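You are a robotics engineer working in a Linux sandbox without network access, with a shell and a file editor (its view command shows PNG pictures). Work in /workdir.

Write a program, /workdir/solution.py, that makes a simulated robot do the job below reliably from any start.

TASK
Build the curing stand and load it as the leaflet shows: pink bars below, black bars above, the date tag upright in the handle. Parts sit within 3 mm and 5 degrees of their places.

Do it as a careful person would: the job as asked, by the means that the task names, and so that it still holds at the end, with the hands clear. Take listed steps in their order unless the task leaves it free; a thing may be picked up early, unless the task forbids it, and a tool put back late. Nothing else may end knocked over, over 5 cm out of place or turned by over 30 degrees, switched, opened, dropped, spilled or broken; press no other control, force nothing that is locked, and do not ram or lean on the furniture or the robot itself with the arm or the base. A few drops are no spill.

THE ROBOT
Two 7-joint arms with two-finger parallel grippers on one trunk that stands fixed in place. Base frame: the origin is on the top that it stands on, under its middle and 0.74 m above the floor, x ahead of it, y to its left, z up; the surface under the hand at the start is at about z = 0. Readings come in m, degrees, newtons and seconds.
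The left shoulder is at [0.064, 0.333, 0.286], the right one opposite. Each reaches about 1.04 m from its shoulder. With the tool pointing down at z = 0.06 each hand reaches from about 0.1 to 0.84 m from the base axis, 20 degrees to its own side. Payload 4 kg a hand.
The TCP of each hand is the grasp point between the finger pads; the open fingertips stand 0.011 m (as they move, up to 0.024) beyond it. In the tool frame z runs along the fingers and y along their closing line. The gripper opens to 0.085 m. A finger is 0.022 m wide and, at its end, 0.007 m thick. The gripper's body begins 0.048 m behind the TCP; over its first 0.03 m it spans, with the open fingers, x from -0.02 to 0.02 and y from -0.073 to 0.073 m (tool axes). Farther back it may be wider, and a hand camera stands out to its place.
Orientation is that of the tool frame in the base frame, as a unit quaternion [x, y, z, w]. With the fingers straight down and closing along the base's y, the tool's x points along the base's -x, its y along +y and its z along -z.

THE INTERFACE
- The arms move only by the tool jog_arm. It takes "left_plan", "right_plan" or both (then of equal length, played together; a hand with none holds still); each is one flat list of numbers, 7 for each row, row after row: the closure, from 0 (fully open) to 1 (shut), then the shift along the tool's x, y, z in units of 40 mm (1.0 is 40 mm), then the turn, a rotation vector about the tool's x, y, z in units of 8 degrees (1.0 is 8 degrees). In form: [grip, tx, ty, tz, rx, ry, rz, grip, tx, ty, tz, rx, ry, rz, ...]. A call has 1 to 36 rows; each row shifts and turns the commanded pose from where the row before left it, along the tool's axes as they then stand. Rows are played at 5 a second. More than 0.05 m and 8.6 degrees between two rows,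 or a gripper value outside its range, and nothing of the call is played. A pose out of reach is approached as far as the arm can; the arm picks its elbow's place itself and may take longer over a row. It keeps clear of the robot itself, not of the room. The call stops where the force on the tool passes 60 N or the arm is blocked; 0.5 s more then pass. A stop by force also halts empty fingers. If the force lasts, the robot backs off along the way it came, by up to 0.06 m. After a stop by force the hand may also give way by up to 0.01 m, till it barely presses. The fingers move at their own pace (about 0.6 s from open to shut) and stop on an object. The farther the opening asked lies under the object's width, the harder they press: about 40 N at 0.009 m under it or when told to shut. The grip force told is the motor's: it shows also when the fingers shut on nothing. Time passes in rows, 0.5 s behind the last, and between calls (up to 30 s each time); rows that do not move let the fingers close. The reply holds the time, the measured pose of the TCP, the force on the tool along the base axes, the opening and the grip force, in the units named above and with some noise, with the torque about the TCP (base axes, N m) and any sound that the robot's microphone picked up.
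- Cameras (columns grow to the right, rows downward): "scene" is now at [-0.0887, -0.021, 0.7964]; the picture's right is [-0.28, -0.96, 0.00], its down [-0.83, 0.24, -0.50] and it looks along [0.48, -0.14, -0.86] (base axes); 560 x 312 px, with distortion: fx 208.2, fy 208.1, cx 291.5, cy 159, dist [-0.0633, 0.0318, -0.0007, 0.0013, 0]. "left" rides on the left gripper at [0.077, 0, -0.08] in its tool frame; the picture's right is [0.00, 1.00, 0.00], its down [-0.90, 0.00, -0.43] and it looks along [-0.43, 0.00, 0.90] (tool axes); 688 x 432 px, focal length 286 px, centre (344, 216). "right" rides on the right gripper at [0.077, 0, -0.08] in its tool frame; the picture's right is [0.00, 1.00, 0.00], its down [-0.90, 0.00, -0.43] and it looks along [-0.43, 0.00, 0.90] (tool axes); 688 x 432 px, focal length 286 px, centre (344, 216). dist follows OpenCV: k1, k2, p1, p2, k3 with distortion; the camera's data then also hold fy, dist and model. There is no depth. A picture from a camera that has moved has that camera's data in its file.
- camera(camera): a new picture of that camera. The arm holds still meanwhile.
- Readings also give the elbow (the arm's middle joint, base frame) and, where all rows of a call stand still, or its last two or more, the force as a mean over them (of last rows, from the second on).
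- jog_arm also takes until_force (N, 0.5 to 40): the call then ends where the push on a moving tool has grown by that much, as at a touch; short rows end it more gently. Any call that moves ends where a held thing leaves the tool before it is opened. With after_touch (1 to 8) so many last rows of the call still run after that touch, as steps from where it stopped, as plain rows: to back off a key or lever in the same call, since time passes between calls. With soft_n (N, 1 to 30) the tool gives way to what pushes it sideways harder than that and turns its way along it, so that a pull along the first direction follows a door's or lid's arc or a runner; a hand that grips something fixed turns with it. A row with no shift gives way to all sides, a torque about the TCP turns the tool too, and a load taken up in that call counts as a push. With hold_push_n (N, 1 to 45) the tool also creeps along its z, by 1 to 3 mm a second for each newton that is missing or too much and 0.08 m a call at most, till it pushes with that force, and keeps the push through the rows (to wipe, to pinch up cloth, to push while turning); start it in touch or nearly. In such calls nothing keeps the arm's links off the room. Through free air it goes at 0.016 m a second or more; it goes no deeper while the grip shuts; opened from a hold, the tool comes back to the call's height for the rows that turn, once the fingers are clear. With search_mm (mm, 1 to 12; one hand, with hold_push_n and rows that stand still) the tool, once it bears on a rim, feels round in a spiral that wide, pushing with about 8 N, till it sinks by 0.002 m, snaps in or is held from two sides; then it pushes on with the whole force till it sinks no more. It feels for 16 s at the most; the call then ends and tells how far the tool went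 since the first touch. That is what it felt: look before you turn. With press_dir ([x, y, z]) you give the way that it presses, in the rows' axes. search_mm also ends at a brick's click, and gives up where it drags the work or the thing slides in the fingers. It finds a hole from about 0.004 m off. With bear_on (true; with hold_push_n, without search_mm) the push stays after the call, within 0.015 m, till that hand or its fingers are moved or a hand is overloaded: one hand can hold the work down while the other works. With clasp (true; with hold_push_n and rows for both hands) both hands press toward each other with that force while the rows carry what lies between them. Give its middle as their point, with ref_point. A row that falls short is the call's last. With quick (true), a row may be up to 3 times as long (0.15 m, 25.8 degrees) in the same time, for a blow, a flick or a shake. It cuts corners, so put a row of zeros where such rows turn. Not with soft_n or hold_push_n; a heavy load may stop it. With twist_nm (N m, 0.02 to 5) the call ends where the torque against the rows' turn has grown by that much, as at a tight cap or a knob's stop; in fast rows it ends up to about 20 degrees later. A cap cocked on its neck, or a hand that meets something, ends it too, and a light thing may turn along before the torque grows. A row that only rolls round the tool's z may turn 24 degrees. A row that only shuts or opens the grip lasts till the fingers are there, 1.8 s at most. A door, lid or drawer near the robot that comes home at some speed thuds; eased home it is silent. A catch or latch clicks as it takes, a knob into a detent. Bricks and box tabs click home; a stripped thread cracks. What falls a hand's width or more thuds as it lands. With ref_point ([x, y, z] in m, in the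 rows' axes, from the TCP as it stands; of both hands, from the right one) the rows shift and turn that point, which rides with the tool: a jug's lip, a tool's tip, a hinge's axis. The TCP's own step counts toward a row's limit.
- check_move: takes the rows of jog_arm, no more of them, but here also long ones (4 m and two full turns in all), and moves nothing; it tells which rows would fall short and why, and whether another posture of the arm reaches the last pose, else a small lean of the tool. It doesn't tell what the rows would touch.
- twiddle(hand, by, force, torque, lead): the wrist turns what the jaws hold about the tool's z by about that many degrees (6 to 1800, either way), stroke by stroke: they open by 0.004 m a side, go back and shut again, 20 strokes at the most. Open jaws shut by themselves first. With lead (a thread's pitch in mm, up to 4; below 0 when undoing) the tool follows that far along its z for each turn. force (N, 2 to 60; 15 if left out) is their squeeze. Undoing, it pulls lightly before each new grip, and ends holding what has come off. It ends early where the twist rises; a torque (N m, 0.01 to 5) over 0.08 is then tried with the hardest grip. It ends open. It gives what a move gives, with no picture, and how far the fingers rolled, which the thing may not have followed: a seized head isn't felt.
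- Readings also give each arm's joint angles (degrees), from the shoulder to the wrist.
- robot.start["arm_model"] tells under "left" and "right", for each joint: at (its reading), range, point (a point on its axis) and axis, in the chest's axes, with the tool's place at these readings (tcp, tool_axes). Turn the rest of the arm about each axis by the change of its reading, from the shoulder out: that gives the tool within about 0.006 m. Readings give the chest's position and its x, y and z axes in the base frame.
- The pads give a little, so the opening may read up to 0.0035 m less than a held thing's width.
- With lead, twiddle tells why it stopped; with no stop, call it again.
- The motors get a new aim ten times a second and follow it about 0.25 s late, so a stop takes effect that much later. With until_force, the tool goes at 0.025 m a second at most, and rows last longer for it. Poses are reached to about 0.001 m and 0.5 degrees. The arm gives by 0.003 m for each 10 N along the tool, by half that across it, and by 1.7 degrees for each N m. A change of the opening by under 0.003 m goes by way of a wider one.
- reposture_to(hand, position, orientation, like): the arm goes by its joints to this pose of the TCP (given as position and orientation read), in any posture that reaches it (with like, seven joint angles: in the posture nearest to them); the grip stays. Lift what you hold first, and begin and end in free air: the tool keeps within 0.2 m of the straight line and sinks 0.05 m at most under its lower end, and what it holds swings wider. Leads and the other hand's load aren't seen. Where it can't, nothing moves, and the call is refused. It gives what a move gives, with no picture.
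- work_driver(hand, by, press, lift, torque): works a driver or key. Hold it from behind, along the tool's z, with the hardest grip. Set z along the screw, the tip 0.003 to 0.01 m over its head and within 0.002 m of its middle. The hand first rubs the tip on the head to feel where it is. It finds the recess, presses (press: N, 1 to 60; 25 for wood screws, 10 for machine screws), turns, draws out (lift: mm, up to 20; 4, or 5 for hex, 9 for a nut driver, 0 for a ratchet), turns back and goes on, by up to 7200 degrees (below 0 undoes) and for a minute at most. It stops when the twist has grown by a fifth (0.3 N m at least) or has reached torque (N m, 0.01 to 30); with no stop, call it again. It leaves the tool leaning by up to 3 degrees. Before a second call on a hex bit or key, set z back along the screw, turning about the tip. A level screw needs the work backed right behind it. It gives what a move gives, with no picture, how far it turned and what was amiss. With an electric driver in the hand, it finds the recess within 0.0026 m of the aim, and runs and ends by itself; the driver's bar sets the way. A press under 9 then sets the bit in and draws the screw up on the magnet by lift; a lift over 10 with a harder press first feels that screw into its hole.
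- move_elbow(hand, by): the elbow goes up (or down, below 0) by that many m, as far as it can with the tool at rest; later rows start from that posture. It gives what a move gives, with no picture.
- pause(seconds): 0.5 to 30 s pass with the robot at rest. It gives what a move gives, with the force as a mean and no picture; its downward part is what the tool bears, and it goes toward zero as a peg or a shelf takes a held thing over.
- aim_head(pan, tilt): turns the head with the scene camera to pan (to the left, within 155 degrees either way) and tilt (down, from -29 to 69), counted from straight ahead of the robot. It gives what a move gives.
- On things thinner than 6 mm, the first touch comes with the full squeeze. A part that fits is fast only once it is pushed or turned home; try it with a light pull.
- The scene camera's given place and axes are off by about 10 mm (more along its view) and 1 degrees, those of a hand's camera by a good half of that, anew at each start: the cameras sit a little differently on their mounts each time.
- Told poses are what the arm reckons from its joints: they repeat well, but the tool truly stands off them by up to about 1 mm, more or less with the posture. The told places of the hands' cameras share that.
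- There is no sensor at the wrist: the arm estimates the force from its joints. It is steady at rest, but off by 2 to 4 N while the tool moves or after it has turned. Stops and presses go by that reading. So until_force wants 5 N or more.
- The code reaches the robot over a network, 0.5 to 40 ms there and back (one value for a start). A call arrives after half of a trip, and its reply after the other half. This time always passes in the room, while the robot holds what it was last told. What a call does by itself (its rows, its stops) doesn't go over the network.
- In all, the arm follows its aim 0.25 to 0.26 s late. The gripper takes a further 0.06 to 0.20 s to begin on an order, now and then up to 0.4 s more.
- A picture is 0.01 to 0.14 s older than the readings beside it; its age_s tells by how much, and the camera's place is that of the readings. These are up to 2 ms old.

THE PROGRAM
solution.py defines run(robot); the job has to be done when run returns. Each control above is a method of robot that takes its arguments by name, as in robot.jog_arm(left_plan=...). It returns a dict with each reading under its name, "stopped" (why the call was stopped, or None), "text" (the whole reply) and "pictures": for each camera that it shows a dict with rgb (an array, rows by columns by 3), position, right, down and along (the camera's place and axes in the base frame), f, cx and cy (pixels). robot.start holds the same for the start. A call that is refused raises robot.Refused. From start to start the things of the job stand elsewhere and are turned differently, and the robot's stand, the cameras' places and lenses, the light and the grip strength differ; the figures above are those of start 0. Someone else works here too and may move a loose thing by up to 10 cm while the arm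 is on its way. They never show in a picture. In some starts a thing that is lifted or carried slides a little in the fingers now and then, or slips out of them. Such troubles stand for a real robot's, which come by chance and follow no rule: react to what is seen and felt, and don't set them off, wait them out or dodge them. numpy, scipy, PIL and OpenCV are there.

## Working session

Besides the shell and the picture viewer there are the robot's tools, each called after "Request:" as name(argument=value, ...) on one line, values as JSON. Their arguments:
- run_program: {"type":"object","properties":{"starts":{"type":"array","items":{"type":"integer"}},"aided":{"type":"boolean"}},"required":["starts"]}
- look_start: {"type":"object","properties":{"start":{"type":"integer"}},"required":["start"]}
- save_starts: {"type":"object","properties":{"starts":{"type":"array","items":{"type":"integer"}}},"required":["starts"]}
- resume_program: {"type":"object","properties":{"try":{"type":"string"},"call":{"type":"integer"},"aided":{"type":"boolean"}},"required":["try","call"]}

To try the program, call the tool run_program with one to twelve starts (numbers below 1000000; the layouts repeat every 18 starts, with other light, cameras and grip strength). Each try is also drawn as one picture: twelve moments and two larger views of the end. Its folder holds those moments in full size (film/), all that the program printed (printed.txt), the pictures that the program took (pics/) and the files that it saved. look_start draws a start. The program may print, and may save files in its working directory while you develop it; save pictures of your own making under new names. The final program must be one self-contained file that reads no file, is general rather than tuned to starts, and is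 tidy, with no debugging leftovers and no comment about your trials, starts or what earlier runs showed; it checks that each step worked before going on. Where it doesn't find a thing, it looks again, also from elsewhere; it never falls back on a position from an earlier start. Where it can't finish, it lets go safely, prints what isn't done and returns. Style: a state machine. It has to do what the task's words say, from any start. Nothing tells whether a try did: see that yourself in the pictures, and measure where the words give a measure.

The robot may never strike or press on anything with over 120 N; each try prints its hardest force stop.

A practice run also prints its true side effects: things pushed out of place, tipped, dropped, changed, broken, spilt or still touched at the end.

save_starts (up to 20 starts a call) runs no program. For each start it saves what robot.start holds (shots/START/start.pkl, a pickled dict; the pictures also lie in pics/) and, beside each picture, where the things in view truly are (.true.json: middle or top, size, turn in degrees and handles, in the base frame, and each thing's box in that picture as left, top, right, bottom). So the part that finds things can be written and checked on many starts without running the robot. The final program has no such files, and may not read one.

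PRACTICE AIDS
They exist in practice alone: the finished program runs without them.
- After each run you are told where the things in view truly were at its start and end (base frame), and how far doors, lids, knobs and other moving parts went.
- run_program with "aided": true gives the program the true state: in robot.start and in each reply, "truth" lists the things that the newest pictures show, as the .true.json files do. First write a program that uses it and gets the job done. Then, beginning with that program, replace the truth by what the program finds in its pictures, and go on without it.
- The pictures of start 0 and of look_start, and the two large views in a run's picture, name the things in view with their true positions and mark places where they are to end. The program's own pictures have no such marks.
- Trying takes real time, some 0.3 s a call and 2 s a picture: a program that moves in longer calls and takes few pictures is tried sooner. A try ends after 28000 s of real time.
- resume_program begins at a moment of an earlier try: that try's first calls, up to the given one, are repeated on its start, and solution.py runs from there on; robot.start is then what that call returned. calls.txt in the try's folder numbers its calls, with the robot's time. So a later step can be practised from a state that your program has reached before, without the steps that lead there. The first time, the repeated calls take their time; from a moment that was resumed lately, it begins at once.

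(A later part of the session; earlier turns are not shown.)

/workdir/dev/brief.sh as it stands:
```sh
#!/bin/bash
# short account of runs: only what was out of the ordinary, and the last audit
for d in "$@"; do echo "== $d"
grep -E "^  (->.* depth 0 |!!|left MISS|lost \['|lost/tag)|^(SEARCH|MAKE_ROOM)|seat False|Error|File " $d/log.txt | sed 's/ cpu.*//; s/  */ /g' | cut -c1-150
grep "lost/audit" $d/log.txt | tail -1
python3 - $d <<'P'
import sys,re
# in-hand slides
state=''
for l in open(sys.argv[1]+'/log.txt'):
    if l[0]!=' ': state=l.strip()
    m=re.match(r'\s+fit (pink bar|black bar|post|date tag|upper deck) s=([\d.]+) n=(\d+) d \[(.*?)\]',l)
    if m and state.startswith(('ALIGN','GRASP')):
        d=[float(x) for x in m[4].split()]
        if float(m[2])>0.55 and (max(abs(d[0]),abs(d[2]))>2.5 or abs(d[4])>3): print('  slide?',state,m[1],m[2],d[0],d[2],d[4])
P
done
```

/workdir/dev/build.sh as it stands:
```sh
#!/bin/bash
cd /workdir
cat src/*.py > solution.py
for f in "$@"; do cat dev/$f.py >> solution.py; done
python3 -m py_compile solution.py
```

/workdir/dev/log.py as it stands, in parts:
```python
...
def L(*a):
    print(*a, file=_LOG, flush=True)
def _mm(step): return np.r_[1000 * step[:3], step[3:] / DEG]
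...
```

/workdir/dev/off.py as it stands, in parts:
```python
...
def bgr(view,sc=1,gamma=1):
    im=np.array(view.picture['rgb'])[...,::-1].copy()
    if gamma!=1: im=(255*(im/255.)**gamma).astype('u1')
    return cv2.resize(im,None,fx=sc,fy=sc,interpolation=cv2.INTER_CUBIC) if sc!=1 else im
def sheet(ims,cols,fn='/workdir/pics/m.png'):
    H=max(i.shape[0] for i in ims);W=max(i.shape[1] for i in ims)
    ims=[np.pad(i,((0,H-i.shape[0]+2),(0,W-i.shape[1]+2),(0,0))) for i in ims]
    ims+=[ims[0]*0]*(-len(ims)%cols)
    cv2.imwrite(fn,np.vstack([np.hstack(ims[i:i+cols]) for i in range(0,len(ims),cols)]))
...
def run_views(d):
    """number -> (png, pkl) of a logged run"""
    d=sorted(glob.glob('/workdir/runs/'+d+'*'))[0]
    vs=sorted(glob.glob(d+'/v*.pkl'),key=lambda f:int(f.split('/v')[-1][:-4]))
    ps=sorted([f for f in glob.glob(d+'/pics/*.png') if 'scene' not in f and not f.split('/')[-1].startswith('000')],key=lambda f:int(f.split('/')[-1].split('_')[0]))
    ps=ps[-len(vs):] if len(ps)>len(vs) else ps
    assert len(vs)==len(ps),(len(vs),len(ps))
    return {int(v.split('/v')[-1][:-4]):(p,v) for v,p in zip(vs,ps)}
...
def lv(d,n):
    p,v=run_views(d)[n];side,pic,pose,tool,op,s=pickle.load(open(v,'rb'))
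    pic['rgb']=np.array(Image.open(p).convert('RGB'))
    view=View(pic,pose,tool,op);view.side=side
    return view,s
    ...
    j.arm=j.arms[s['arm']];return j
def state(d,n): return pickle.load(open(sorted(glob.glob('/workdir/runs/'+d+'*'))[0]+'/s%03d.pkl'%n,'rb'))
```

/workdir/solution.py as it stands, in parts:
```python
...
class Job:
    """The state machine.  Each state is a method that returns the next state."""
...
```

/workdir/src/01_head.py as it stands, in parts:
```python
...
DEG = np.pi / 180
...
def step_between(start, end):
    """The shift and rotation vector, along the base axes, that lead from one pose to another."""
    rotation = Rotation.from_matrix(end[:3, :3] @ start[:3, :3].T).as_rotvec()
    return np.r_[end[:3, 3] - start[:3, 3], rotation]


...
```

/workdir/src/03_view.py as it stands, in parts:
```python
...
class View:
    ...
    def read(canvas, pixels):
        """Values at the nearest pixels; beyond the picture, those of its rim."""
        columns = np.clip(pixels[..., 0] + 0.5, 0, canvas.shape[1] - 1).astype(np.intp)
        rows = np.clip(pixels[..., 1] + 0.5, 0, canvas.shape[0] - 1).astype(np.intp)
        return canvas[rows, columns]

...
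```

```bash
cd /workdir && awk '/^GRASP \(#92\)/,/^INSERT/' runs/020_start5/log.txt | grep -v jog_arm | cut -c1-150 | head -34;  awk '/^GRASP \(#382\)/,/^INSERT/' runs/020_start5/log.txt | grep -v jog_arm | cut -c1-150 | head -28
```

```text
GRASP (#92)
      err [-0.14  0.12 -0.43  0.28 -0.2  -0.01]
   #98 look left
      fit0 pink bar s=0.39 n=73 d [-0.25 -0.08 -0.22  0.04 -0.08 -0.01] sig [0.45 0.2  0.43 0.36 0.91 0.43] at [  98.29 -227.36   43.33]
      fit0 pink bar s=0.39 n=73 d [-0.25 -0.08 -0.22  0.04 -0.08 -0.01] sig [0.45 0.2  0.43 0.36 0.91 0.43] at [  98.29 -227.36   43.33]
      fit pink bar s=0.64 n=75 d [ 1.21  0.05  0.98  0.07 -0.4  -0.08] sig [0.43 0.23 0.45 0.32 0.58 0.38] at [  98.74 -226.89   41.56]
      fit pink bar s=0.49 n=75 d [11.66  0.    2.71  0.03  7.61  0.02] sig [0.5  0.21 0.41 0.34 0.69 0.42] at [  98.23 -227.65   41.57]
      fit pink bar s=0.60 n=75 d [ 8.65 -0.04  3.42  0.11 -0.44 -0.03] sig [0.38 0.19 0.39 0.32 0.61 0.4 ] at [  98.3  -227.45   41.47]
      fit pink bar s=0.49 n=76 d [ 5.55 -0.12  5.25 -0.   -6.95  0.03] sig [0.4  0.2  0.49 0.36 0.92 0.41] at [  98.07 -227.67   40.93]
      fit pink bar s=0.28 n=95 d [ 0.22 -0.01 -0.18 -0.01 -0.33 -0.  ] sig [0.65 0.29 0.55 0.41 0.8  0.42] at [  90.67 -240.02   39.59]
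      fit pink bar s=0.49 n=76 d [ 8.35 -0.03 -7.87  0.01  0.71 -0.02] sig [0.52 0.24 0.69 0.36 1.01 0.41] at [  97.99 -227.98   41.01]
      fit pink bar s=0.26 n=66 d [ 1.29  0.03 -0.93 -0.03  0.96 -0.1 ] sig [1.49 0.36 2.05 0.45 2.93 0.43] at [  94.76 -233.43   38.11]
      fit pink bar s=0.49 n=74 d [-2.91 -0.    1.56 -0.01  7.3  -0.02] sig [0.53 0.26 0.57 0.36 0.83 0.4 ] at [  99.17 -226.09   41.82]
      fit pink bar s=0.57 n=74 d [-6.35  0.05  2.58  0.05 -0.59 -0.05] sig [0.46 0.25 0.46 0.33 0.6  0.38] at [  99.05 -226.39   41.67]
      fit pink bar s=0.32 n=60 d [-0.49  0.01  0.05  0.    0.58 -0.02] sig [0.59 0.29 0.68 0.37 1.38 0.41] at [ 104.04 -218.17   40.31]
      fit pink bar s=0.58 n=75 d [-4.01 -0.05 -9.39  0.07  7.86 -0.09] sig [0.4  0.2  0.39 0.33 0.62 0.4 ] at [  98.35 -227.33   41.48]
      fit pink bar s=0.60 n=75 d [-7.19 -0.1  -8.27  0.1   0.43 -0.09] sig [0.35 0.18 0.51 0.32 0.78 0.39] at [  98.24 -227.44   41.12]
      fit pink bar s=0.46 n=60 d [-12.07  -0.02  -6.63   0.    -2.24  -0.  ] sig [0.76 0.26 0.91 0.39 1.96 0.42] at [  97.4  -228.96   41.65]
CARRY (#99)
ALIGN (#100)
   #101 look left
      fit0 pink bar s=0.75 n=75 d [-0.36 -0.09  0.4   0.11 -0.07 -0.03] sig [0.36 0.19 0.43 0.3  0.6  0.36] at [392.51 115.54 152.8 ]
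      fit0 pink bar s=0.52 n=64 d [ 0.16 -0.03  0.87 -0.04  1.73  0.03] sig [0.51 0.23 0.64 0.4  1.18 0.38] at [392.51 115.2  153.57]
      fit pink bar s=0.75 n=75 d [-0.36 -0.09  0.4   0.11 -0.07 -0.03] sig [0.36 0.19 0.43 0.3  0.6  0.36] at [392.51 115.54 152.8 ]
      fit lower deck s=0.86 n=99 d [ 0.05  0.48 -0.13 -0.01  0.   -0.01] sig [0.58 0.38 0.59 0.21 0.22 0.28] at [393.32  20.97  33.3 ]
   #103 look left
      fit0 pink bar s=0.68 n=75 d [ 0.36  0.   -0.19  0.02  0.24 -0.02] sig [0.42 0.23 0.5  0.31 0.64 0.38] at [392.9  117.07  86.19]
      fit0 pink bar s=0.37 n=67 d [-0.31 -0.1   0.28  0.05  0.91 -0.03] sig [0.48 0.19 0.53 0.36 1.2  0.44] at [392.83 116.2   87.71]
      fit pink bar s=0.68 n=75 d [ 0.36  0.   -0.19  0.02  0.24 -0.02] sig [0.42 0.23 0.5  0.31 0.64 0.38] at [392.9  117.07  86.19]
      fit lower deck s=0.80 n=73 d [-0.21  0.26 -0.33 -0.05  0.01  0.06] sig [0.56 0.31 0.52 0.2  0.22 0.25] at [393.11  21.23  32.97]
INSERT (#103)
GRASP (#382)
      err [-0.44 -0.11 -0.83 -0.37 -0.09  0.34]
   #388 look left
      fit0 black bar s=0.39 n=72 d [-0.12  0.07  0.78 -0.06  0.3   0.01] sig [0.41 0.2  0.45 0.37 0.77 0.44] at [253.78 400.69  48.52]
      fit0 black bar s=0.39 n=72 d [-0.12  0.07  0.78 -0.06  0.3   0.01] sig [0.41 0.2  0.45 0.37 0.77 0.44] at [253.78 400.69  48.52]
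      fit black bar s=0.63 n=85 d [-0.6   0.06 -1.54 -0.1  -0.3   0.02] sig [0.32 0.17 0.31 0.31 0.41 0.4 ] at [253.89 400.75  50.88]
      fit black bar s=0.62 n=85 d [10.89  0.    0.15 -0.14  7.9   0.04] sig [0.36 0.18 0.32 0.31 0.43 0.41] at [253.76 400.74  50.93]
      fit black bar s=0.62 n=85 d [ 7.32  0.06  0.5  -0.09 -0.3   0.01] sig [0.33 0.18 0.31 0.31 0.42 0.4 ] at [253.82 400.71  50.86]
      fit black bar s=0.39 n=88 d [ 3.01 -0.02  1.33  0.03 -6.17 -0.01] sig [0.49 0.25 0.43 0.4  0.71 0.42] at [253.12 400.44  51.06]
      fit black bar s=0.27 n=70 d [-0.    0.03 -0.58  0.03 -0.48 -0.  ] sig [0.85 0.27 0.67 0.42 1.04 0.44] at [241.81 394.66  42.81]
      fit black bar s=0.60 n=87 d [  7.2    0.05 -11.3   -0.07  -0.18   0.01] sig [0.36 0.19 0.36 0.31 0.45 0.4 ] at [253.67 400.64  50.71]
      fit black bar s=0.28 n=68 d [ 0.51 -0.03 -0.47  0.01  0.35 -0.01] sig [1.12 0.3  0.85 0.37 0.92 0.43] at [248.62 398.21  41.83]
      fit black bar s=0.63 n=85 d [-4.87  0.03  0.   -0.18  7.88  0.04] sig [0.34 0.18 0.32 0.31 0.43 0.41] at [254.01 400.84  51.01]
      fit black bar s=0.64 n=85 d [-8.48  0.05  0.36 -0.11 -0.32  0.03] sig [0.33 0.18 0.32 0.31 0.41 0.4 ] at [254.01 400.82  50.95]
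      fit black bar s=0.33 n=81 d [-4.5  -0.02 -3.   -0.02 -5.09 -0.  ] sig [0.48 0.27 0.56 0.37 0.6  0.43] at [261.42 404.66  53.08]
      fit black bar s=0.40 n=63 d [-2.4  -0.02 -1.64  0.03  6.12  0.04] sig [0.56 0.26 0.59 0.41 1.1  0.44] at [253.74 400.82  40.37]
      fit black bar s=0.49 n=65 d [-5.57  0.09 -0.21 -0.01 -0.08 -0.01] sig [0.41 0.19 0.48 0.37 0.78 0.43] at [253.92 400.8   39.15]
      fit black bar s=0.26 n=79 d [ -2.96  -0.02 -10.46  -0.05   4.25   0.03] sig [0.54 0.29 0.63 0.38 0.77 0.41] at [261.71 404.84  48.3 ]
CARRY (#389)
ALIGN (#390)
   #391 look left
      fit0 black bar s=0.64 n=85 d [-0.15  0.04  0.2  -0.07 -0.06  0.02] sig [0.33 0.18 0.31 0.34 0.47 0.39] at [394.28 -23.89 213.2 ]
      fit0 black bar s=0.36 n=85 d [-0.17  0.04  0.51 -0.04  0.73  0.01] sig [0.39 0.21 0.47 0.38 0.6  0.43] at [394.24 -23.94 211.2 ]
      fit black bar s=0.64 n=85 d [-0.15  0.04  0.2  -0.07 -0.06  0.02] sig [0.33 0.18 0.31 0.34 0.47 0.39] at [394.28 -23.89 213.2 ]
      fit upper deck s=0.67 n=146 d [-0.45  0.3  -0.31 -0.01 -0.01  0.06] sig [0.2  0.27 0.46 0.19 0.2  0.26] at [393.72  21.54 146.03]
   #393 look left
      fit0 black bar s=0.63 n=85 d [-0.08 -0.01 -0.12 -0.04 -0.21  0.  ] sig [0.32 0.18 0.32 0.32 0.45 0.4 ] at [394.18 -23.63 199.84]
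      fit0 black bar s=0.44 n=85 d [-0.39  0.1   0.07 -0.08 -0.32  0.03] sig [0.38 0.2  0.55 0.36 0.59 0.41] at [394.19 -23.73 198.18]
```

```bash
cd /workdir && cat >> dev/log.py <<'E'
_mh = Job.measure_held
def _mhl(self, view):
    before = self.held; r = _mh(self, view); st = step_between(before, self.held)
    if norm(st[:3]) > 0.003 or norm(st[3:]) > 3 * DEG or not r: L('  !! held', self.part.shape.name, r, '#%d' % _N[0], np.round(_mm(st), 1))
    return r
Job.measure_held = _mhl
E
python3 - <<'E'
s=open('/workdir/dev/brief.sh').read()
s=s[:s.index('python3 - $d')]+'done\n'
open('/workdir/dev/brief.sh','w').write(s)
E
cd dev && python3 t_plan.py | awk '{o=$1" "$2" "$3; for(i=4;i<=NF;i++) if ($i ~ /\*|FAIL/ || $i ~ /[LR][3-9]\./ || $i ~ /[LR][0-9][0-9]\./) o=o" "$i; print o}'; cd .. && dev/build.sh log
```

```text
0 0 10s piR5.4/60w*
0 1 11s piR4.1/75w*
1 0 16s piR2.4/90w** piR9.3/60w* blL2.8/105w** blR5.1/45w*
1 1 14s piL5.2/60w* blL3.2/60w*
2 0 12s piL2.7/45w*
2 1 12s piL3.3/60w*
3 0 12s blL8.0/45w*
3 1 12s blL8.6/120w** blL3.7/45w*
4 0 10s
5 0 11s piR3.7/45w*
5 1 11s piL4.5/45w*
6 0 13s blL2.4/90w** blR7.4/75w*
6 1 11s blR3.8/45w*
7 0 14s blL3.1/105w** blL2.4/60w*
7 1 12s blL2.9/60w*
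8 0 11s
9 0 12s piR4.4/90w* blR5.9/30w
9 1 12s piR2.5/60w* blR5.9/30w
10 0 12s blR7.3/60w*
10 1 14s blR2.4/90w** blL7.4/75w*
11 0 15s piR4.3w blR4.2/45w* blR2.5/90w** blR4.4/60w*
11 1 14s piR4.3w blL4.1/45w* blL4.4/60w*
12 0 11s
13 0 13s blR2.4/90w** blL7.4/75w*
13 1 14s blR2.4/90w** blR5.8/60w*
14 0 12s
15 0 12s
16 0 13s blR6.8/75w* blL2.4/90w** blL4.1/60w*
16 1 15s blL2.3/90w** blL5.2/30w blR2.5/90w** blR4.5/60w*
17 0 13s blL2.5/105w** blL3.2/60w*
17 1 12s blL2.7/60w*
```

Request:
run_program(starts=[18,20,21,24,25,26,27,29])

```text
start 18: the program ran to its end; ended at 770 s after 431 calls; force stops 0; side effects: none; picture: runs/022_start18/film.png
truly, at the start (base frame, m): upper deck middle [0.232, -0.13, 0.035], turned -90.0 degrees; post middle [0.272, 0.085, 0.077], turned -90.0 degrees; post middle [0.272, 0.15, 0.077], turned -90.0 degrees; post middle [0.272, -0.345, 0.077], turned -90.0 degrees; post middle [0.272, -0.41, 0.077], turned -90.0 degrees; rose soap middle [0.356, 0.377, 0.042], turned -85.0 degrees; rose soap middle [0.111, -0.183, 0.042], turned 64.0 degrees; rose soap middle [0.334, 0.206, 0.051], turned 42.0 degrees; rose soap middle [0.505, -0.599, 0.014], turned 40.0 degrees; charcoal soap middle [0.193, -0.504, 0.051], turned -36.0 degrees; charcoal soap middle [0.424, 0.219, 0.051], turned 164.0 degrees; charcoal soap middle [0.348, -0.338, 0.051], turned -130.0 degrees; charcoal soap middle [0.226, 0.227, 0.051], turned -5.0 degrees; date tag middle [0.2, -0.377, 0.036], turned -90.0 degrees; leaflet middle [0.582, -0.13, 0.133], turned -90.0 degrees; lower deck middle [0.392, -0.13, 0.021], turned -90.0 degrees
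truly, at the end (base frame, m): upper deck middle [0.393, -0.13, 0.159], turned 90.0 degrees; post middle [0.435, 0.005, 0.083], turned -120.0 degrees; post middle [0.349, 0.005, 0.083], turned -120.0 degrees; post middle [0.349, -0.265, 0.083], turned -60.0 degrees; post middle [0.435, -0.265, 0.083], turned -120.0 degrees; rose soap middle [0.393, -0.176, 0.069], turned 0.0 degrees; rose soap middle [0.393, -0.085, 0.069], turned -179.0 degrees; rose soap middle [0.393, -0.036, 0.069], turned -180.0 degrees; rose soap middle [0.392, -0.226, 0.069], turned -180.0 degrees; charcoal soap middle [0.394, -0.225, 0.181], turned 0.0 degrees; charcoal soap middle [0.394, -0.035, 0.181], turned 180.0 degrees; charcoal soap middle [0.393, -0.175, 0.181], turned 0.0 degrees; charcoal soap middle [0.394, -0.085, 0.181], turned 0.0 degrees; date tag middle [0.393, -0.13, 0.196], turned 0.0 degrees; slat middle [0.097, -0.915, 0.009], turned -92.0 degrees; washcloth middle [0.256, -1.004, 0.02], its own corners [[0.264, -1.007, 0.003], [0.31, -1.108, 0.003], [0.157, -0.981, 0.003], [0.3, -0.862, 0.004]], 32% lying open
truly, parts that move: door lever turns from 0 (shut) to 40 (open) degrees: -0 at the start, -0 to -0 on the way, -0 at the end
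done

start 20: the program ran to its end; ended at 768 s after 438 calls; force stops 0; side effects: none; picture: runs/022_start20/film.png
truly, at the start (base frame, m): upper deck middle [0.237, 0.059, 0.035], turned -79.0 degrees; post middle [0.322, 0.285, 0.077], turned -90.0 degrees; post middle [0.322, 0.35, 0.077], turned -90.0 degrees; post middle [0.322, -0.145, 0.077], turned -90.0 degrees; post middle [0.322, -0.21, 0.077], turned -90.0 degrees; rose soap middle [0.623, 0.438, 0.042], turned -142.0 degrees; rose soap middle [0.358, -0.367, 0.049], turned -114.0 degrees; rose soap middle [0.345, 0.551, 0.014], turned -171.0 degrees; rose soap middle [0.445, -0.125, 0.051], turned 29.0 degrees; charcoal soap middle [0.164, -0.281, 0.042], turned -134.0 degrees; charcoal soap middle [0.469, 0.415, 0.051], turned 20.0 degrees; charcoal soap middle [0.375, -0.431, 0.042], turned -180.0 degrees; charcoal soap middle [0.233, 0.35, 0.051], turned 14.0 degrees; date tag middle [0.25, -0.177, 0.036], turned -90.0 degrees; leaflet middle [0.632, 0.07, 0.133], turned -90.0 degrees; lower deck middle [0.442, 0.07, 0.021], turned -90.0 degrees
truly, at the end (base frame, m): upper deck middle [0.443, 0.071, 0.159], turned -90.0 degrees; post middle [0.399, -0.065, 0.083], turned -180.0 degrees; post middle [0.399, 0.205, 0.083], turned 180.0 degrees; post middle [0.485, -0.065, 0.083], turned -60.0 degrees; post middle [0.485, 0.205, 0.083], turned -60.0 degrees; rose soap middle [0.442, 0.025, 0.069], turned -180.0 degrees; rose soap middle [0.442, 0.116, 0.069], turned -180.0 degrees; rose soap middle [0.443, 0.165, 0.069], turned 0.0 degrees; rose soap middle [0.442, -0.024, 0.069], turned 0.0 degrees; charcoal soap middle [0.444, 0.117, 0.181], turned -180.0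 degrees; charcoal soap middle [0.444, 0.166, 0.181], turned 0.0 degrees; charcoal soap middle [0.444, -0.024, 0.181], turned 180.0 degrees; charcoal soap middle [0.442, 0.026, 0.181], turned 180.0 degrees; date tag middle [0.442, 0.071, 0.196], turned 0.0 degrees; washcloth middle [0.306, -0.803, 0.02], its own corners [[0.313, -0.807, 0.003], [0.36, -0.908, 0.003], [0.207, -0.781, 0.003], [0.35, -0.662, 0.004]], 32% lying open; slat middle [0.147, -0.715, 0.009], turned -92.0 degrees
done

start 21: the program ran to its end; ended at 1661 s after 701 calls; force stops 0; side effects: none; picture: runs/022_start21/film.png
truly, at the start (base frame, m): upper deck middle [0.209, 0.079, 0.035], turned -138.0 degrees; post middle [0.322, 0.285, 0.077], turned -90.0 degrees; post middle [0.322, 0.35, 0.077], turned -90.0 degrees; post middle [0.322, -0.145, 0.077], turned -90.0 degrees; post middle [0.322, -0.21, 0.077], turned -90.0 degrees; rose soap middle [0.367, 0.295, 0.051], turned -95.0 degrees; rose soap middle [0.231, -0.269, 0.051], turned 13.0 degrees; rose soap middle [0.413, 0.432, 0.051], turned -42.0 degrees; rose soap middle [0.408, -0.179, 0.051], turned 58.0 degrees; charcoal soap middle [0.586, -0.193, 0.014], turned -78.0 degrees; charcoal soap middle [0.24, 0.38, 0.051], turned 178.0 degrees; charcoal soap middle [0.332, -0.32, 0.051], turned 1.0 degrees; charcoal soap middle [0.332, 0.478, 0.051], turned 101.0 degrees; date tag middle [0.25, -0.177, 0.036], turned -90.0 degrees; lower deck middle [0.442, 0.07, 0.021], turned -90.0 degrees; leaflet middle [0.632, 0.07, 0.133], turned -90.0 degrees
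truly, at the end (base frame, m): upper deck middle [0.443, 0.071, 0.159], turned -90.0 degrees; post middle [0.399, -0.065, 0.083], turned 150.0 degrees; post middle [0.485, -0.065, 0.083], turned -60.0 degrees; post middle [0.399, 0.205, 0.083], turned -31.0 degrees; rose soap middle [0.443, 0.026, 0.069], turned 0.0 degrees; rose soap middle [0.443, 0.165, 0.069], turned 0.0 degrees; rose soap middle [0.443, 0.114, 0.069], turned 0.0 degrees; rose soap middle [0.442, -0.024, 0.069], turned 0.0 degrees; charcoal soap middle [0.444, 0.117, 0.181], turned 0.0 degrees; charcoal soap middle [0.443, -0.007, 0.177], turned 0.0 degrees; charcoal soap middle [0.443, 0.037, 0.178], turned -180.0 degrees; charcoal soap middle [0.461, 0.45, 0.051], turned 0.0 degrees; date tag middle [0.25, -0.177, 0.036], turned -90.0 degrees; washcloth middle [0.306, -0.803, 0.02], its own corners [[0.313, -0.807, 0.003], [0.36, -0.908, 0.003], [0.207, -0.781, 0.003], [0.35, -0.662, 0.004]], 32% lying open; slat middle [0.147, -0.715, 0.009], turned -92.0 degrees
found no way to take a pink bar to its place
not in place: 4 x pink bar, 4 x post, 1 x upper deck, 3 x black bar, 1 x date tag

start 24: the program ran to its end; ended at 902 s after 511 calls; force stops 0; side effects: none; picture: runs/022_start24/film.png
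truly, at the start (base frame, m): upper deck middle [0.151, -0.024, 0.034], turned -76.0 degrees; post middle [0.272, 0.135, 0.077], turned -90.0 degrees; post middle [0.272, 0.2, 0.077], turned -90.0 degrees; post middle [0.272, -0.295, 0.077], turned -90.0 degrees; post middle [0.272, -0.36, 0.077], turned -90.0 degrees; rose soap middle [0.342, 0.224, 0.051], turned 165.0 degrees; rose soap middle [0.404, -0.486, 0.051], turned -38.0 degrees; rose soap middle [0.304, 0.321, 0.051], turned 83.0 degrees; rose soap middle [0.291, -0.456, 0.051], turned -128.0 degrees; charcoal soap middle [0.442, -0.405, 0.051], turned -140.0 degrees; charcoal soap middle [0.52, 0.382, 0.042], turned 146.0 degrees; charcoal soap middle [0.214, -0.41, 0.051], turned 67.0 degrees; charcoal soap middle [0.529, 0.242, 0.014], turned 100.0 degrees; date tag middle [0.2, -0.327, 0.036], turned -90.0 degrees; leaflet middle [0.582, -0.08, 0.133], turned -90.0 degrees; lower deck middle [0.392, -0.08, 0.021], turned -90.0 degrees
truly, at the end (base frame, m): upper deck middle [0.393, -0.08, 0.159], turned -90.0 degrees; post middle [0.349, 0.055, 0.083], turned 31.0 degrees; post middle [0.435, -0.215, 0.083], turned -117.0 degrees; post middle [0.349, -0.215, 0.083], turned -87.0 degrees; post middle [0.435, 0.055, 0.083], turned -178.0 degrees; rose soap middle [0.391, -0.035, 0.069], turned 180.0 degrees; rose soap middle [0.392, 0.016, 0.069], turned 0.0 degrees; rose soap middle [0.392, -0.174, 0.069], turned -180.0 degrees; rose soap middle [0.393, -0.124, 0.069], turned 0.0 degrees; charcoal soap middle [0.393, -0.035, 0.181], turned -179.0 degrees; charcoal soap middle [0.392, 0.015, 0.181], turned -179.0 degrees; charcoal soap middle [0.392, -0.124, 0.181], turned 0.0 degrees;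 charcoal soap middle [0.394, -0.175, 0.181], turned 180.0 degrees; date tag middle [0.392, -0.08, 0.196], turned 0.0 degrees; slat middle [0.097, -0.865, 0.009], turned -92.0 degrees; washcloth middle [0.256, -0.954, 0.02], its own corners [[0.264, -0.957, 0.003], [0.31, -1.058, 0.003], [0.157, -0.931, 0.003], [0.3, -0.812, 0.004]], 32% lying open
carry: the left arm was stopped: stopped in row 17 (left hand): the held thing left the tool; the commanded pose is now the measured one
done

start 25: the program ran to its end; ended at 762 s after 445 calls; force stops 0; side effects: none; picture: runs/022_start25/film.png
truly, at the start (base frame, m): upper deck middle [0.24, 0.046, 0.035], turned -90.0 degrees; post middle [0.322, 0.235, 0.077], turned -90.0 degrees; post middle [0.322, 0.3, 0.077], turned -90.0 degrees; post middle [0.322, -0.195, 0.077], turned -90.0 degrees; post middle [0.322, -0.26, 0.077], turned -90.0 degrees; rose soap middle [0.538, 0.523, 0.042], turned 67.0 degrees; rose soap middle [0.318, -0.339, 0.051], turned 95.0 degrees; rose soap middle [0.238, 0.225, 0.051], turned 179.0 degrees; rose soap middle [0.481, -0.266, 0.051], turned 107.0 degrees; charcoal soap middle [0.159, -0.258, 0.014], turned -77.0 degrees; charcoal soap middle [0.261, 0.348, 0.051], turned -34.0 degrees; charcoal soap middle [0.462, -0.392, 0.051], turned -46.0 degrees; charcoal soap middle [0.446, 0.251, 0.051], turned -21.0 degrees; date tag middle [0.25, -0.227, 0.036], turned -90.0 degrees; leaflet middle [0.632, 0.02, 0.133], turned -90.0 degrees; lower deck middle [0.442, 0.02, 0.021], turned -90.0 degrees
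truly, at the end (base frame, m): upper deck middle [0.443, 0.021, 0.159], turned -90.0 degrees; post middle [0.485, 0.155, 0.083], turned 60.0 degrees; post middle [0.399, 0.155, 0.083], turned 180.0 degrees; post middle [0.485, -0.115, 0.083], turned -61.0 degrees; post middle [0.399, -0.115, 0.083], turned 150.0 degrees; rose soap middle [0.443, 0.115, 0.069], turned 0.0 degrees; rose soap middle [0.443, -0.074, 0.069], turned -180.0 degrees; rose soap middle [0.443, 0.065, 0.069], turned -180.0 degrees; rose soap middle [0.443, -0.025, 0.069], turned 180.0 degrees; charcoal soap middle [0.443, 0.066, 0.181], turned 1.0 degrees; charcoal soap middle [0.442, -0.024, 0.181], turned -179.0 degrees; charcoal soap middle [0.444, -0.074, 0.181], turned 0.0 degrees; charcoal soap middle [0.443, 0.115, 0.181], turned 0.0 degrees; date tag middle [0.443, 0.02, 0.196], turned -180.0 degrees; washcloth middle [0.306, -0.853, 0.02], its own corners [[0.313, -0.857, 0.003], [0.36, -0.958, 0.003], [0.207, -0.831, 0.003], [0.35, -0.712, 0.004]], 32% lying open; slat middle [0.147, -0.765, 0.009], turned -92.0 degrees
done

start 26: the program ran to its end; ended at 795 s after 451 calls; force stops 0; side effects: none; picture: runs/022_start26/film.png
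truly, at the start (base frame, m): upper deck middle [0.202, -0.037, 0.034], turned 65.0 degrees; post middle [0.322, 0.185, 0.077], turned -90.0 degrees; post middle [0.322, 0.25, 0.077], turned -90.0 degrees; post middle [0.322, -0.245, 0.077], turned -90.0 degrees; post middle [0.322, -0.31, 0.077], turned -90.0 degrees; rose soap middle [0.303, 0.359, 0.051], turned -88.0 degrees; rose soap middle [0.285, -0.25, 0.051], turned -92.0 degrees; rose soap middle [0.483, 0.28, 0.051], turned -177.0 degrees; rose soap middle [0.32, -0.412, 0.051], turned -161.0 degrees; charcoal soap middle [0.509, -0.377, 0.051], turned 44.0 degrees; charcoal soap middle [0.241, 0.165, 0.051], turned 164.0 degrees; charcoal soap middle [0.396, -0.293, 0.051], turned 10.0 degrees; charcoal soap middle [0.391, 0.358, 0.051], turned 126.0 degrees; date tag middle [0.25, -0.277, 0.036], turned -90.0 degrees; leaflet middle [0.632, -0.03, 0.133], turned -90.0 degrees; lower deck middle [0.442, -0.03, 0.021], turned -90.0 degrees
truly, at the end (base frame, m): upper deck middle [0.443, -0.029, 0.159], turned -90.0 degrees; post middle [0.485, 0.106, 0.083], turned 17.0 degrees; post middle [0.399, 0.105, 0.083], turned -120.0 degrees; post middle [0.485, -0.165, 0.083], turned -120.0 degrees; post middle [0.399, -0.165, 0.083], turned -59.0 degrees; rose soap middle [0.443, 0.065, 0.069], turned -180.0 degrees; rose soap middle [0.442, -0.076, 0.069], turned -180.0 degrees; rose soap middle [0.442, 0.014, 0.069], turned -180.0 degrees; rose soap middle [0.443, -0.125, 0.069], turned -180.0 degrees; charcoal soap middle [0.444, -0.123, 0.181], turned 0.0 degrees; charcoal soap middle [0.443, -0.074, 0.181], turned 180.0 degrees; charcoal soap middle [0.444, 0.016, 0.181], turned 0.0 degrees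; charcoal soap middle [0.444, 0.066, 0.181], turned -180.0 degrees; date tag middle [0.443, -0.03, 0.196], turned 180.0 degrees; slat middle [0.147, -0.815, 0.009], turned -92.0 degrees; washcloth middle [0.306, -0.903, 0.02], its own corners [[0.314, -0.907, 0.003], [0.36, -1.008, 0.003], [0.207, -0.881, 0.003], [0.35, -0.762, 0.004]], 32% lying open
carry: the left arm was stopped: stopped in row 11 (left hand): the held thing left the tool; the commanded pose is now the measured one
done

start 27: the program ran to its end; ended at 731 s after 489 calls; force stops 0; side effects: none; picture: runs/022_start27/film.png
truly, at the start (base frame, m): upper deck middle [0.282, -0.03, 0.035], turned -90.0 degrees; post middle [0.322, 0.185, 0.077], turned -90.0 degrees; post middle [0.322, 0.25, 0.077], turned -90.0 degrees; post middle [0.322, -0.245, 0.077], turned -90.0 degrees; post middle [0.322, -0.31, 0.077], turned -90.0 degrees; rose soap middle [0.271, 0.299, 0.051], turned 103.0 degrees; rose soap middle [0.573, -0.459, 0.014], turned 37.0 degrees; rose soap middle [0.234, 0.199, 0.051], turned 62.0 degrees; rose soap middle [0.429, -0.278, 0.051], turned -10.0 degrees; charcoal soap middle [0.148, -0.305, 0.042], turned 99.0 degrees; charcoal soap middle [0.458, 0.318, 0.051], turned -9.0 degrees; charcoal soap middle [0.443, -0.524, 0.042], turned 24.0 degrees; charcoal soap middle [0.337, 0.331, 0.051], turned 114.0 degrees; date tag middle [0.25, -0.277, 0.036], turned -90.0 degrees; leaflet middle [0.632, -0.03, 0.133], turned -90.0 degrees; lower deck middle [0.442, -0.03, 0.021], turned -90.0 degrees
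truly, at the end (base frame, m): upper deck middle [0.282, -0.03, 0.035], turned -90.0 degrees; post middle [0.322, 0.185, 0.077], turned -90.0 degrees; post middle [0.322, 0.25, 0.077], turned -90.0 degrees; post middle [0.322, -0.245, 0.077], turned -90.0 degrees; post middle [0.322, -0.31, 0.077], turned -90.0 degrees; rose soap middle [0.443, -0.124, 0.069], turned 0.0 degrees; rose soap middle [0.142, 0.09, 0.014], turned 179.0 degrees; rose soap middle [0.442, -0.074, 0.069], turned 0.0 degrees; rose soap middle [0.443, 0.016, 0.069], turned 0.0 degrees; charcoal soap middle [0.148, -0.305, 0.042], turned 99.0 degrees; charcoal soap middle [0.458, 0.318, 0.051], turned -9.0 degrees; charcoal soap middle [0.443, -0.524, 0.042], turned 24.0 degrees; charcoal soap middle [0.337, 0.331, 0.051], turned 114.0 degrees; date tag middle [0.25, -0.277, 0.036], turned -90.0 degrees; slat middle [0.147, -0.815, 0.009], turned -92.0 degrees; washcloth middle [0.306, -0.903, 0.02], its own corners [[0.314, -0.907, 0.003], [0.36, -1.008, 0.003], [0.207, -0.881, 0.003], [0.35, -0.762, 0.004]], 32% lying open
carry: the right arm finds no way
carry: the right arm finds no way
carry: the right arm finds no way
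carry: the right arm finds no way
carry: the right arm finds no way
carry: the right arm finds no way
carry: the right arm finds no way
carry: the right arm finds no way
carry: the right arm finds no way
carry: the right arm finds no way
carry: the right arm finds no way
carry: the right arm finds no way
carry: the right arm finds no way
carry: the right arm finds no way
carry: the right arm finds no way
carry: the right arm finds no way
carry: the right arm finds no way
carry: the right arm finds no way
carry: the right arm finds no way
carry: the right arm finds no way
carry: the right arm finds no way
carry: the right arm finds no way
carry: the right arm finds no way
carry: the right arm finds no way
carry: the right arm finds no way
carry: the right arm finds no way
carry: the right arm finds no way
carry: the right arm finds no way
carry: the right arm finds no way
carry: the right arm finds no way
not in place: 1 x pink bar, 4 x post, 1 x upper deck, 4 x black bar, 1 x date tag

start 29: the program ran to its end; ended at 864 s after 479 calls; force stops 0; side effects: none; picture: runs/022_start29/film.png
truly, at the start (base frame, m): upper deck middle [0.211, 0.07, 0.035], turned 68.0 degrees; post middle [0.322, 0.285, 0.077], turned -90.0 degrees; post middle [0.322, 0.35, 0.077], turned -90.0 degrees; post middle [0.322, -0.145, 0.077], turned -90.0 degrees; post middle [0.322, -0.21, 0.077], turned -90.0 degrees; rose soap middle [0.285, 0.311, 0.051], turned 90.0 degrees; rose soap middle [0.292, -0.33, 0.051], turned 175.0 degrees; rose soap middle [0.504, 0.328, 0.051], turned 87.0 degrees; rose soap middle [0.266, -0.259, 0.051], turned 77.0 degrees; charcoal soap middle [0.445, -0.405, 0.019], turned 43.0 degrees; charcoal soap middle [0.291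, 0.425, 0.051], turned -148.0 degrees; charcoal soap middle [0.581, -0.252, 0.014], turned 88.0 degrees; charcoal soap middle [0.23, 0.34, 0.051], turned -79.0 degrees; date tag middle [0.25, -0.177, 0.036], turned -90.0 degrees; leaflet middle [0.632, 0.07, 0.133], turned -90.0 degrees; lower deck middle [0.442, 0.07, 0.021], turned -90.0 degrees
truly, at the end (base frame, m): upper deck middle [0.443, 0.071, 0.159], turned 90.0 degrees; post middle [0.485, 0.205, 0.083], turned 0.0 degrees; post middle [0.399, -0.065, 0.083], turned 150.0 degrees; post middle [0.399, 0.206, 0.083], turned -45.0 degrees; rose soap middle [0.442, 0.165, 0.069], turned -180.0 degrees; rose soap middle [0.443, -0.025, 0.069], turned 180.0 degrees; rose soap middle [0.443, 0.115, 0.069], turned 180.0 degrees; rose soap middle [0.443, 0.025, 0.069], turned 180.0 degrees; charcoal soap middle [0.444, 0.025, 0.181], turned 180.0 degrees; charcoal soap middle [0.442, -0.025, 0.181], turned 0.0 degrees; charcoal soap middle [0.444, 0.165, 0.181], turned 180.0 degrees; charcoal soap middle [0.443, 0.116, 0.181], turned 0.0 degrees; date tag middle [0.443, 0.07, 0.196], turned 0.0 degrees; washcloth middle [0.306, -0.803, 0.02], its own corners [[0.313, -0.807, 0.003], [0.36, -0.908, 0.003], [0.207, -0.781, 0.003], [0.35, -0.662, 0.004]], 32% lying open; slat middle [0.147, -0.715, 0.009], turned -92.0 degrees
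done
```

```bash
cd /workdir && dev/brief.sh runs/022_start{18,20,24,25,26,29} | cut -c1-135; dev/brief.sh runs/022_start27 | head -9
```

```text
== runs/022_start18
 -> pink bar 3 right cost 5.4 lean 60 width 75 depth 0 from [ 504.4 -600.1 13.89] to [472.69 389.58 41.5 ]
 lost/tag top 0.4
  lost/audit up1.0/0.1 da0.6/0.3 bl0.9/0.9 bl1.0/0.6 bl0.7/0.4 bl1.2/0.6
== runs/022_start20
 !! held pink bar True #75 [-0.5 0.1 7. 0.1 1. 0. ]
 -> pink bar 9 left cost 2.7 lean 45 width 75 depth 0 from [345.08 550.8 13.67] to [501.82 550.16 41.5 ]
 left MISS
 lost/tag top -0.4
  lost/audit up1.2/0.1 da0.8/0.9 bl0.9/1.3 bl0.8/0.5 bl1.0/0.4 bl1.2/0.6
== runs/022_start24
 !! Setback('the left arm was stopped: stopped in row 17 (left hand): the held thing left the tool; the commanded pose is now the measu
SEARCH (#288)
 -> black bar 7 left cost 3.2 lean 75 width 75 depth 0 from [408.68 150.81 22.93] to [371.66 300.1 50.5 ]
 -> black bar 13 left cost 2.4 lean 90 width 75 depth 0 from [529.29 242.5 14.1 ] to [232.01 -60.04 23. ]
 -> black bar 13 right cost 7.5 lean 75 width 75 depth 0 from [231.89 -59.99 23.06] to [ 412.41 -459.86 50.5 ]
 !! held date tag True #485 [ 0.3 -0. 0.7 0.1 3.2 -0.1]
 left MISS
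 lost/tag top 0.2
  lost/audit up1.3/0.0 da1.0/1.4 bl0.7/0.6 bl1.3/0.9 bl1.2/0.5 bl1.1/0.4
== runs/022_start25
 -> black bar 13 left cost 3.1 lean 105 width 75 depth 0 from [ 159.18 -257.8 14.17] to [520.35 520.59 14. ]
 -> black bar 13 left cost 2.8 lean 60 width 75 depth 0 from [522.46 520.77 13.47] to [460.92 300.44 50.5 ]
 lost/tag top -0.5
  lost/audit up1.4/0.1 da0.8/0.6 bl1.3/0.6 bl1.3/0.5 bl0.4/1.2 bl0.3/0.5
== runs/022_start26
 lost ['date tag']
SEARCH (#41)
 !! Setback('the left arm was stopped: stopped in row 11 (left hand): the held thing left the tool; the commanded pose is now the measu
SEARCH (#82)
SEARCH (#237)
 !! held black bar True #386 [-0.1 0. 4. 0.1 -1.3 -0. ]
 left MISS
 left MISS
 lost/tag top -0.5
  lost/audit up0.8/0.2 da0.8/0.6 bl1.0/1.0 bl1.2/0.5 bl1.3/0.3 bl1.0/0.6
== runs/022_start29
 -> black bar 10 right cost 4.6 lean 60 width 75 depth 0 from [ 445.47 -406.09 17.59] to [461.73 350.18 50.5 ]
 -> black bar 7 right cost 2.5 lean 90 width 75 depth 0 from [ 581.78 -251.61 14.29] to [141.97 129.83 14. ]
 -> black bar 7 right cost 4.4 lean 60 width 75 depth 0 from [142.07 130.59 14.43] to [461.73 350.18 50.5 ]
 !! held black bar True #405 [-3.1 0. 1.7 -0. -0.9 -0. ]
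 lost/tag top -0.3
  lost/audit up1.6/0.1 da0.5/0.8 bl1.4/1.1 bl1.1/0.2 bl0.8/0.5 bl0.9/0.9
== runs/022_start27
 -> pink bar 3 right cost 4.4 lean 90 width 75 depth 0 from [ 573.65 -458.1 14.28] to [ 462.57 -369.59 50.5 ]
 !! Setback('the right arm finds no way')
 !! Setback('the right arm finds no way')
 -> pink bar 3 right cost 5.6 lean 90 width 75 depth 0 from [141.55 89.98 14.29] to [ 462.57 -369.59 50.5 ]
 !! Setback('the right arm finds no way')
 !! Setback('the right arm finds no way')
 -> pink bar 3 right cost 7.1 lean 90 width 75 depth 0 from [141.34 89.82 14.43] to [ 462.57 -369.59 50.5 ]
 !! Setback('the right arm finds no way')
```

```bash
cd /workdir && dev/brief.sh runs/022_start21 | cut -c1-150
```

```text
== runs/022_start21
 !! held black bar True #283 [-0.1 0.1 5.5 0.1 -1.4 0. ]
 -> black bar 13 left cost 8.6 lean 120 width 75 depth 0 from [ 585.78 -192.63 14.12] to [300.84 589.91 14. ]
 -> black bar 13 left cost 4.5 lean 45 width 75 depth 0 from [301.55 590.02 13.67] to [ 461.91 -229.88 50.5 ]
 !! held black bar True #403 [-1. 0. 19.1 0. 0.5 0. ]
 lost ['black bar', 'black bar']
SEARCH (#415)
 lost ['black bar', 'black bar']
SEARCH (#436)
 lost ['upper deck', 'post', 'black bar', 'post', 'black bar']
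SEARCH (#457)
 lost ['upper deck', 'post', 'pink bar', 'black bar', 'post', 'pink bar', 'post', 'pink bar', 'black bar', 'post', 'pink bar']
SEARCH (#478)
 lost ['upper deck', 'post', 'pink bar', 'black bar', 'post', 'pink bar', 'post', 'pink bar', 'black bar', 'post', 'pink bar']
SEARCH (#499)
 lost ['upper deck', 'post', 'pink bar', 'black bar', 'post', 'pink bar', 'post', 'pink bar', 'black bar', 'post', 'pink bar']
SEARCH (#524)
 lost ['upper deck', 'post', 'pink bar', 'black bar', 'post', 'pink bar', 'post', 'pink bar', 'black bar', 'post', 'pink bar']
MAKE_ROOM (#546)
 -> black bar 7 left cost 1.0 lean 0 width 75 depth 0 from [442.81 162.58 182.02] to [461.02 450.12 50.5 ]
 lost ['upper deck', 'post', 'pink bar', 'black bar', 'post', 'pink bar', 'post', 'pink bar', 'black bar', 'post', 'pink bar']
SEARCH (#569)
 lost ['upper deck', 'post', 'pink bar', 'black bar', 'post', 'pink bar', 'post', 'pink bar', 'black bar', 'post', 'pink bar']
SEARCH (#591)
 lost ['upper deck', 'post', 'pink bar', 'black bar', 'post', 'pink bar', 'post', 'pink bar', 'black bar', 'post', 'pink bar']
SEARCH (#613)
 lost ['upper deck', 'post', 'pink bar', 'black bar', 'post', 'pink bar', 'post', 'pink bar', 'black bar', 'post', 'pink bar']
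SEARCH (#635)
 lost ['upper deck', 'post', 'pink bar', 'black bar', 'post', 'pink bar', 'post', 'pink bar', 'black bar', 'post', 'pink bar']
SEARCH (#657)
 lost ['upper deck', 'post', 'pink bar', 'black bar', 'post', 'pink bar', 'post', 'pink bar', 'black bar', 'post', 'pink bar']
SEARCH (#679)
 lost ['upper deck', 'post', 'pink bar', 'black bar', 'post', 'pink bar', 'post', 'pink bar', 'black bar', 'post', 'pink bar']
MAKE_ROOM (#700)
  lost/audit up0.2/0.2
```

```bash
cd /workdir && awk '/^GRASP \(#39/,/^SEARCH \(#415/' runs/022_start21/log.txt | grep -v "fit0\|err " | cut -c1-190 | awk '/fit black/{n++; if(n>3) next} !/fit black/{n=0} {print}' | head -70
```

```text
GRASP (#394)
   #395 714s jog_arm r rows=6  p=[ 457.7 -228.1  135.5] F=[-1. -3.  2.] w=85.3 g=0 J=[ 32  27  25 108 -14  48 -90]
   #396 715s jog_arm r rows=3  p=[ 457.7 -228.1  135.5] F=[-0. -3.  2.] w=50.3 g=0 J=[ 32  27  25 108 -14  48 -90]
   #397 716s jog_arm r rows=3  p=[ 457.5 -228.2  121.9] F=[-3. -3.  2.] w=50.3 g=0 J=[ 32  29  24 109 -15  45 -89]
   #398 719s jog_arm r rows=9 {'until_force': 12} p=[ 460.3 -229.2   84.7] F=[ 2. -1. -2.] w=50.3 g=0 J=[ 30  33  22 112 -18  39 -86]
   #399 720s jog_arm r rows=3  p=[ 460.3 -229.1   84.9] F=[ 3. -1. -1.] w=27.9 g=24 J=[ 30  33  22 112 -18  39 -86]
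   #400 look right
      fit black bar s=0.68 n=66 d [-0.1  -0.02 -0.47  0.12  0.41 -0.03] sig [0.34 0.22 0.43 0.32 0.31 0.34] at [ 460.43 -229.08   50.87]
   #401 722s jog_arm r rows=6  p=[ 460.6 -229.3  115.1] F=[ 2.  0. -2.] w=27.9 g=24 J=[ 31  29  24 110 -16  44 -88]
CARRY (#401)
   #402 726s jog_arm r rows=19  p=[441.7 116.5 262.5] F=[-0.  1. -1.] w=27.9 g=24 J=[ 51  41   5  54  -4  85 -47]
ALIGN (#402)
   #403 look right
      fit black bar s=0.47 n=62 d [-2.09 -0.01 -5.94  0.03  0.42 -0.03] sig [0.5  0.23 0.48 0.36 0.51 0.37] at [439.07 116.54 234.45]
      fit black bar s=0.23 n=70 d [ 0.2  -0.03 -0.33  0.    0.58 -0.04] sig [0.66 0.29 1.21 0.4  0.6  0.39] at [428.23 116.55 231.41]
      fit black bar s=0.28 n=61 d [ 2.13  0.02 -2.77  0.05  3.75  0.04] sig [1.16 0.3  0.91 0.41 0.64 0.39] at [435.27 116.51 233.34]
  !! held black bar True #403 [-1.   0.  19.1  0.   0.5  0. ]
      fit upper deck s=0.57 n=225 d [-0.6  -0.52 -0.07  0.05  0.01 -0.23] sig [0.2  0.18 0.44 0.14 0.22 0.13] at [442.92  70.61 145.9 ]
   #404 728s jog_arm r rows=5  p=[443.1 115.8 253.1] F=[ 1. -1. -2.] w=27.9 g=24 J=[ 51  41   5  56  -4  84 -47]
   #405 look right
      fit black bar s=0.76 n=76 d [-0.42 -0.04  1.09  0.13 -1.57 -0.04] sig [0.45 0.2  0.57 0.3  0.66 0.29] at [440.77 115.85 198.88]
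      fit upper deck s=0.54 n=214 d [ 0.22  0.23  0.13  0.03  0.   -0.1 ] sig [0.22 0.18 0.4  0.13 0.22 0.13] at [443.14  70.84 146.03]
INSERT (#405)
   #406 730s jog_arm r rows=3 {'until_force': 8.0} p=[445.2 116.2 249.2] F=[ 0. -0. -2.] w=27.9 g=24 J=[ 51  42   5  55  -4  84 -47]
   #407 731s jog_arm r rows=3 {'until_force': 8.0} p=[445.  116.1 246.5] F=[ 1.  0. -2.] w=27.9 g=24 J=[ 51  42   5  55  -4  84 -47]
   #408 732s jog_arm r rows=3 {'until_force': 8.0} p=[445.7 116.5 243. ] F=[-0.  1. -2.] w=27.9 g=24 J=[ 51  42   5  56  -4  82 -47]
   #409 734s jog_arm r rows=6 {'until_force': 8.0} p=[445.1 116.5 235.2] F=[-0.  1.  1.] w=27.9 g=24 J=[ 51  42   5  58  -4  81 -47] STOP stopped in row 6 (right hand): the force on the tool
   #410 look right
      fit black bar s=0.75 n=67 d [-0.46 -0.02  0.49  0.05 -1.43 -0.03] sig [0.53 0.22 0.59 0.33 0.7  0.29] at [443.12 116.18 180.89]
  left [ 0.07  0.38 -0.34 -0.1  -0.02 -0.19] tool dz -0.2
RELEASE (#410)
   #411 735s jog_arm r rows=3  p=[445.1 116.5 235.3] F=[-1.  1.  3.] w=36.4 g=0 J=[ 51  42   5  58  -4  81 -47]
   #412 737s jog_arm r rows=7  p=[444.5 116.3 275.5] F=[-1.  2.  0.] w=36.4 g=0 J=[ 51  41   5  52  -4  88 -48]
CHECK (#412)
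   #413 739s jog_arm r rows=6  p=[443.1 115.5 263.9] F=[-1. -0.  2.] w=36.4 g=0 J=[ 51  40   5  55  -3  84 -48]
   #414 741s jog_arm r rows=3  p=[443.1 115.4 263.8] F=[-1.  0.  2.] w=85.3 g=0 J=[ 51  40   5  55  -3  84 -48]
   #415 look right
      fit upper deck s=0.57 n=242 d [-0.13 -0.19  0.06  0.02  0.03  0.11] sig [0.2  0.19 0.41 0.14 0.22 0.13] at [443.01  70.64 146.08]
      fit black bar s=0.78 n=94 d [ 0.75  0.63 -0.5  -0.01  0.24 -0.25] sig [0.63 0.39 0.77 0.58 0.71 0.41] at [443.83 116.24 181.13]
      fit black bar s=0.20 n=90 d [ 3.72  4.18 -0.97 -0.49  0.39  0.4 ] sig [0.76 1.04 1.2  0.97 0.87 1.01] at [446.19  30.4  179.41]
      fit black bar s=0.73 n=98 d [-0.1  -1.13 -0.02  0.47  0.02 -0.87] sig [0.45 0.45 0.72 0.6  0.64 0.44] at [443.47 165.32 180.98]
  seat True lost False
  lost ['black bar', 'black bar']
CHOOSE (#415)
SEARCH (#415)
```

```bash
cd /workdir && sed -i "s#d=sorted(glob.glob('/workdir/runs/'+d+'\*'))\[0\]#d='/workdir/runs/'+d#; s#sorted(glob.glob('/workdir/runs/'+d+'\*'))\[0\]+'/s#'/workdir/runs/'+d+'/s#" dev/off.py && grep -n "runs/'" dev/off.py; grep -E "^  ->|^[A-Z]+ " runs/022_start21/log.txt | awk '/CHOOSE/{c=$2} /->/{print c,$0}' | sed -n 9,17p | cut -c1-150; cd dev; cat > t_x.py <<'E'
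from off import *
R=run_views('022_start21');ims=[]
ns=[n for n in R if 275<n<=420]
print(ns)
for n in ns:
    v,s=lv('022_start21',n);im=cv2.resize(bgr(v,1,0.8),None,fx=0.45,fy=0.45,interpolation=cv2.INTER_AREA)
    cv2.putText(im,str(n),(4,16),0,0.55,(0,255,255),2);ims.append(im)
sheet(ims,5)
E
python3 t_x.py
```

```text
43:    d='/workdir/runs/'+d
67:def state(d,n): return pickle.load(open('/workdir/runs/'+d+'/s%03d.pkl'%n,'rb'))
(#240)   -> upper deck 0 right cost 0.3 lean 0 width 14 depth 16 from [211.61  78.86  21.43] to [442.8   70.75 145.69] cpu 0.2
(#272)   -> black bar 4 right cost 0.4 lean 15 width 28 depth 6 from [ 331.95 -320.11   50.49] to [442.98  25.79 181.38] cpu 1.3
(#295)   -> black bar 7 left cost 0.1 lean 0 width 28 depth 6 from [331.47 478.88  50.33] to [442.25 166.05 181.15] cpu 1.0
(#320)   -> black bar 10 left cost 1.5 lean 15 width 28 depth 6 from [239.61 380.83  50.45] to [443.81 -23.29 181.86] cpu 0.6
(#345)   -> black bar 13 left cost 8.6 lean 120 width 75 depth 0 from [ 585.78 -192.63   14.12] to [300.84 589.91  14.  ] cpu 1.2
(#368)   -> black bar 13 left cost 4.5 lean 45 width 75 depth 0 from [301.55 590.02  13.67] to [ 461.91 -229.88   50.5 ] cpu 0.9
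(#391)   -> black bar 13 right cost 0.7 lean 0 width 28 depth 6 from [ 461.59 -229.85   50.99] to [443.41 116.15 181.44] cpu 0.5
(#546)   -> black bar 7 left cost 1.0 lean 0 width 75 depth 0 from [442.81 162.58 182.02] to [461.02 450.12  50.5 ] cpu 1.2
[280, 283, 285, 290, 295, 299, 305, 308, 310, 315, 320, 323, 330, 333, 335, 340, 345, 347, 353, 358, 360, 363, 368, 371, 377, 381, 383, 386, 391, 394, 400, 403, 405, 410, 415, 417, 419]
```

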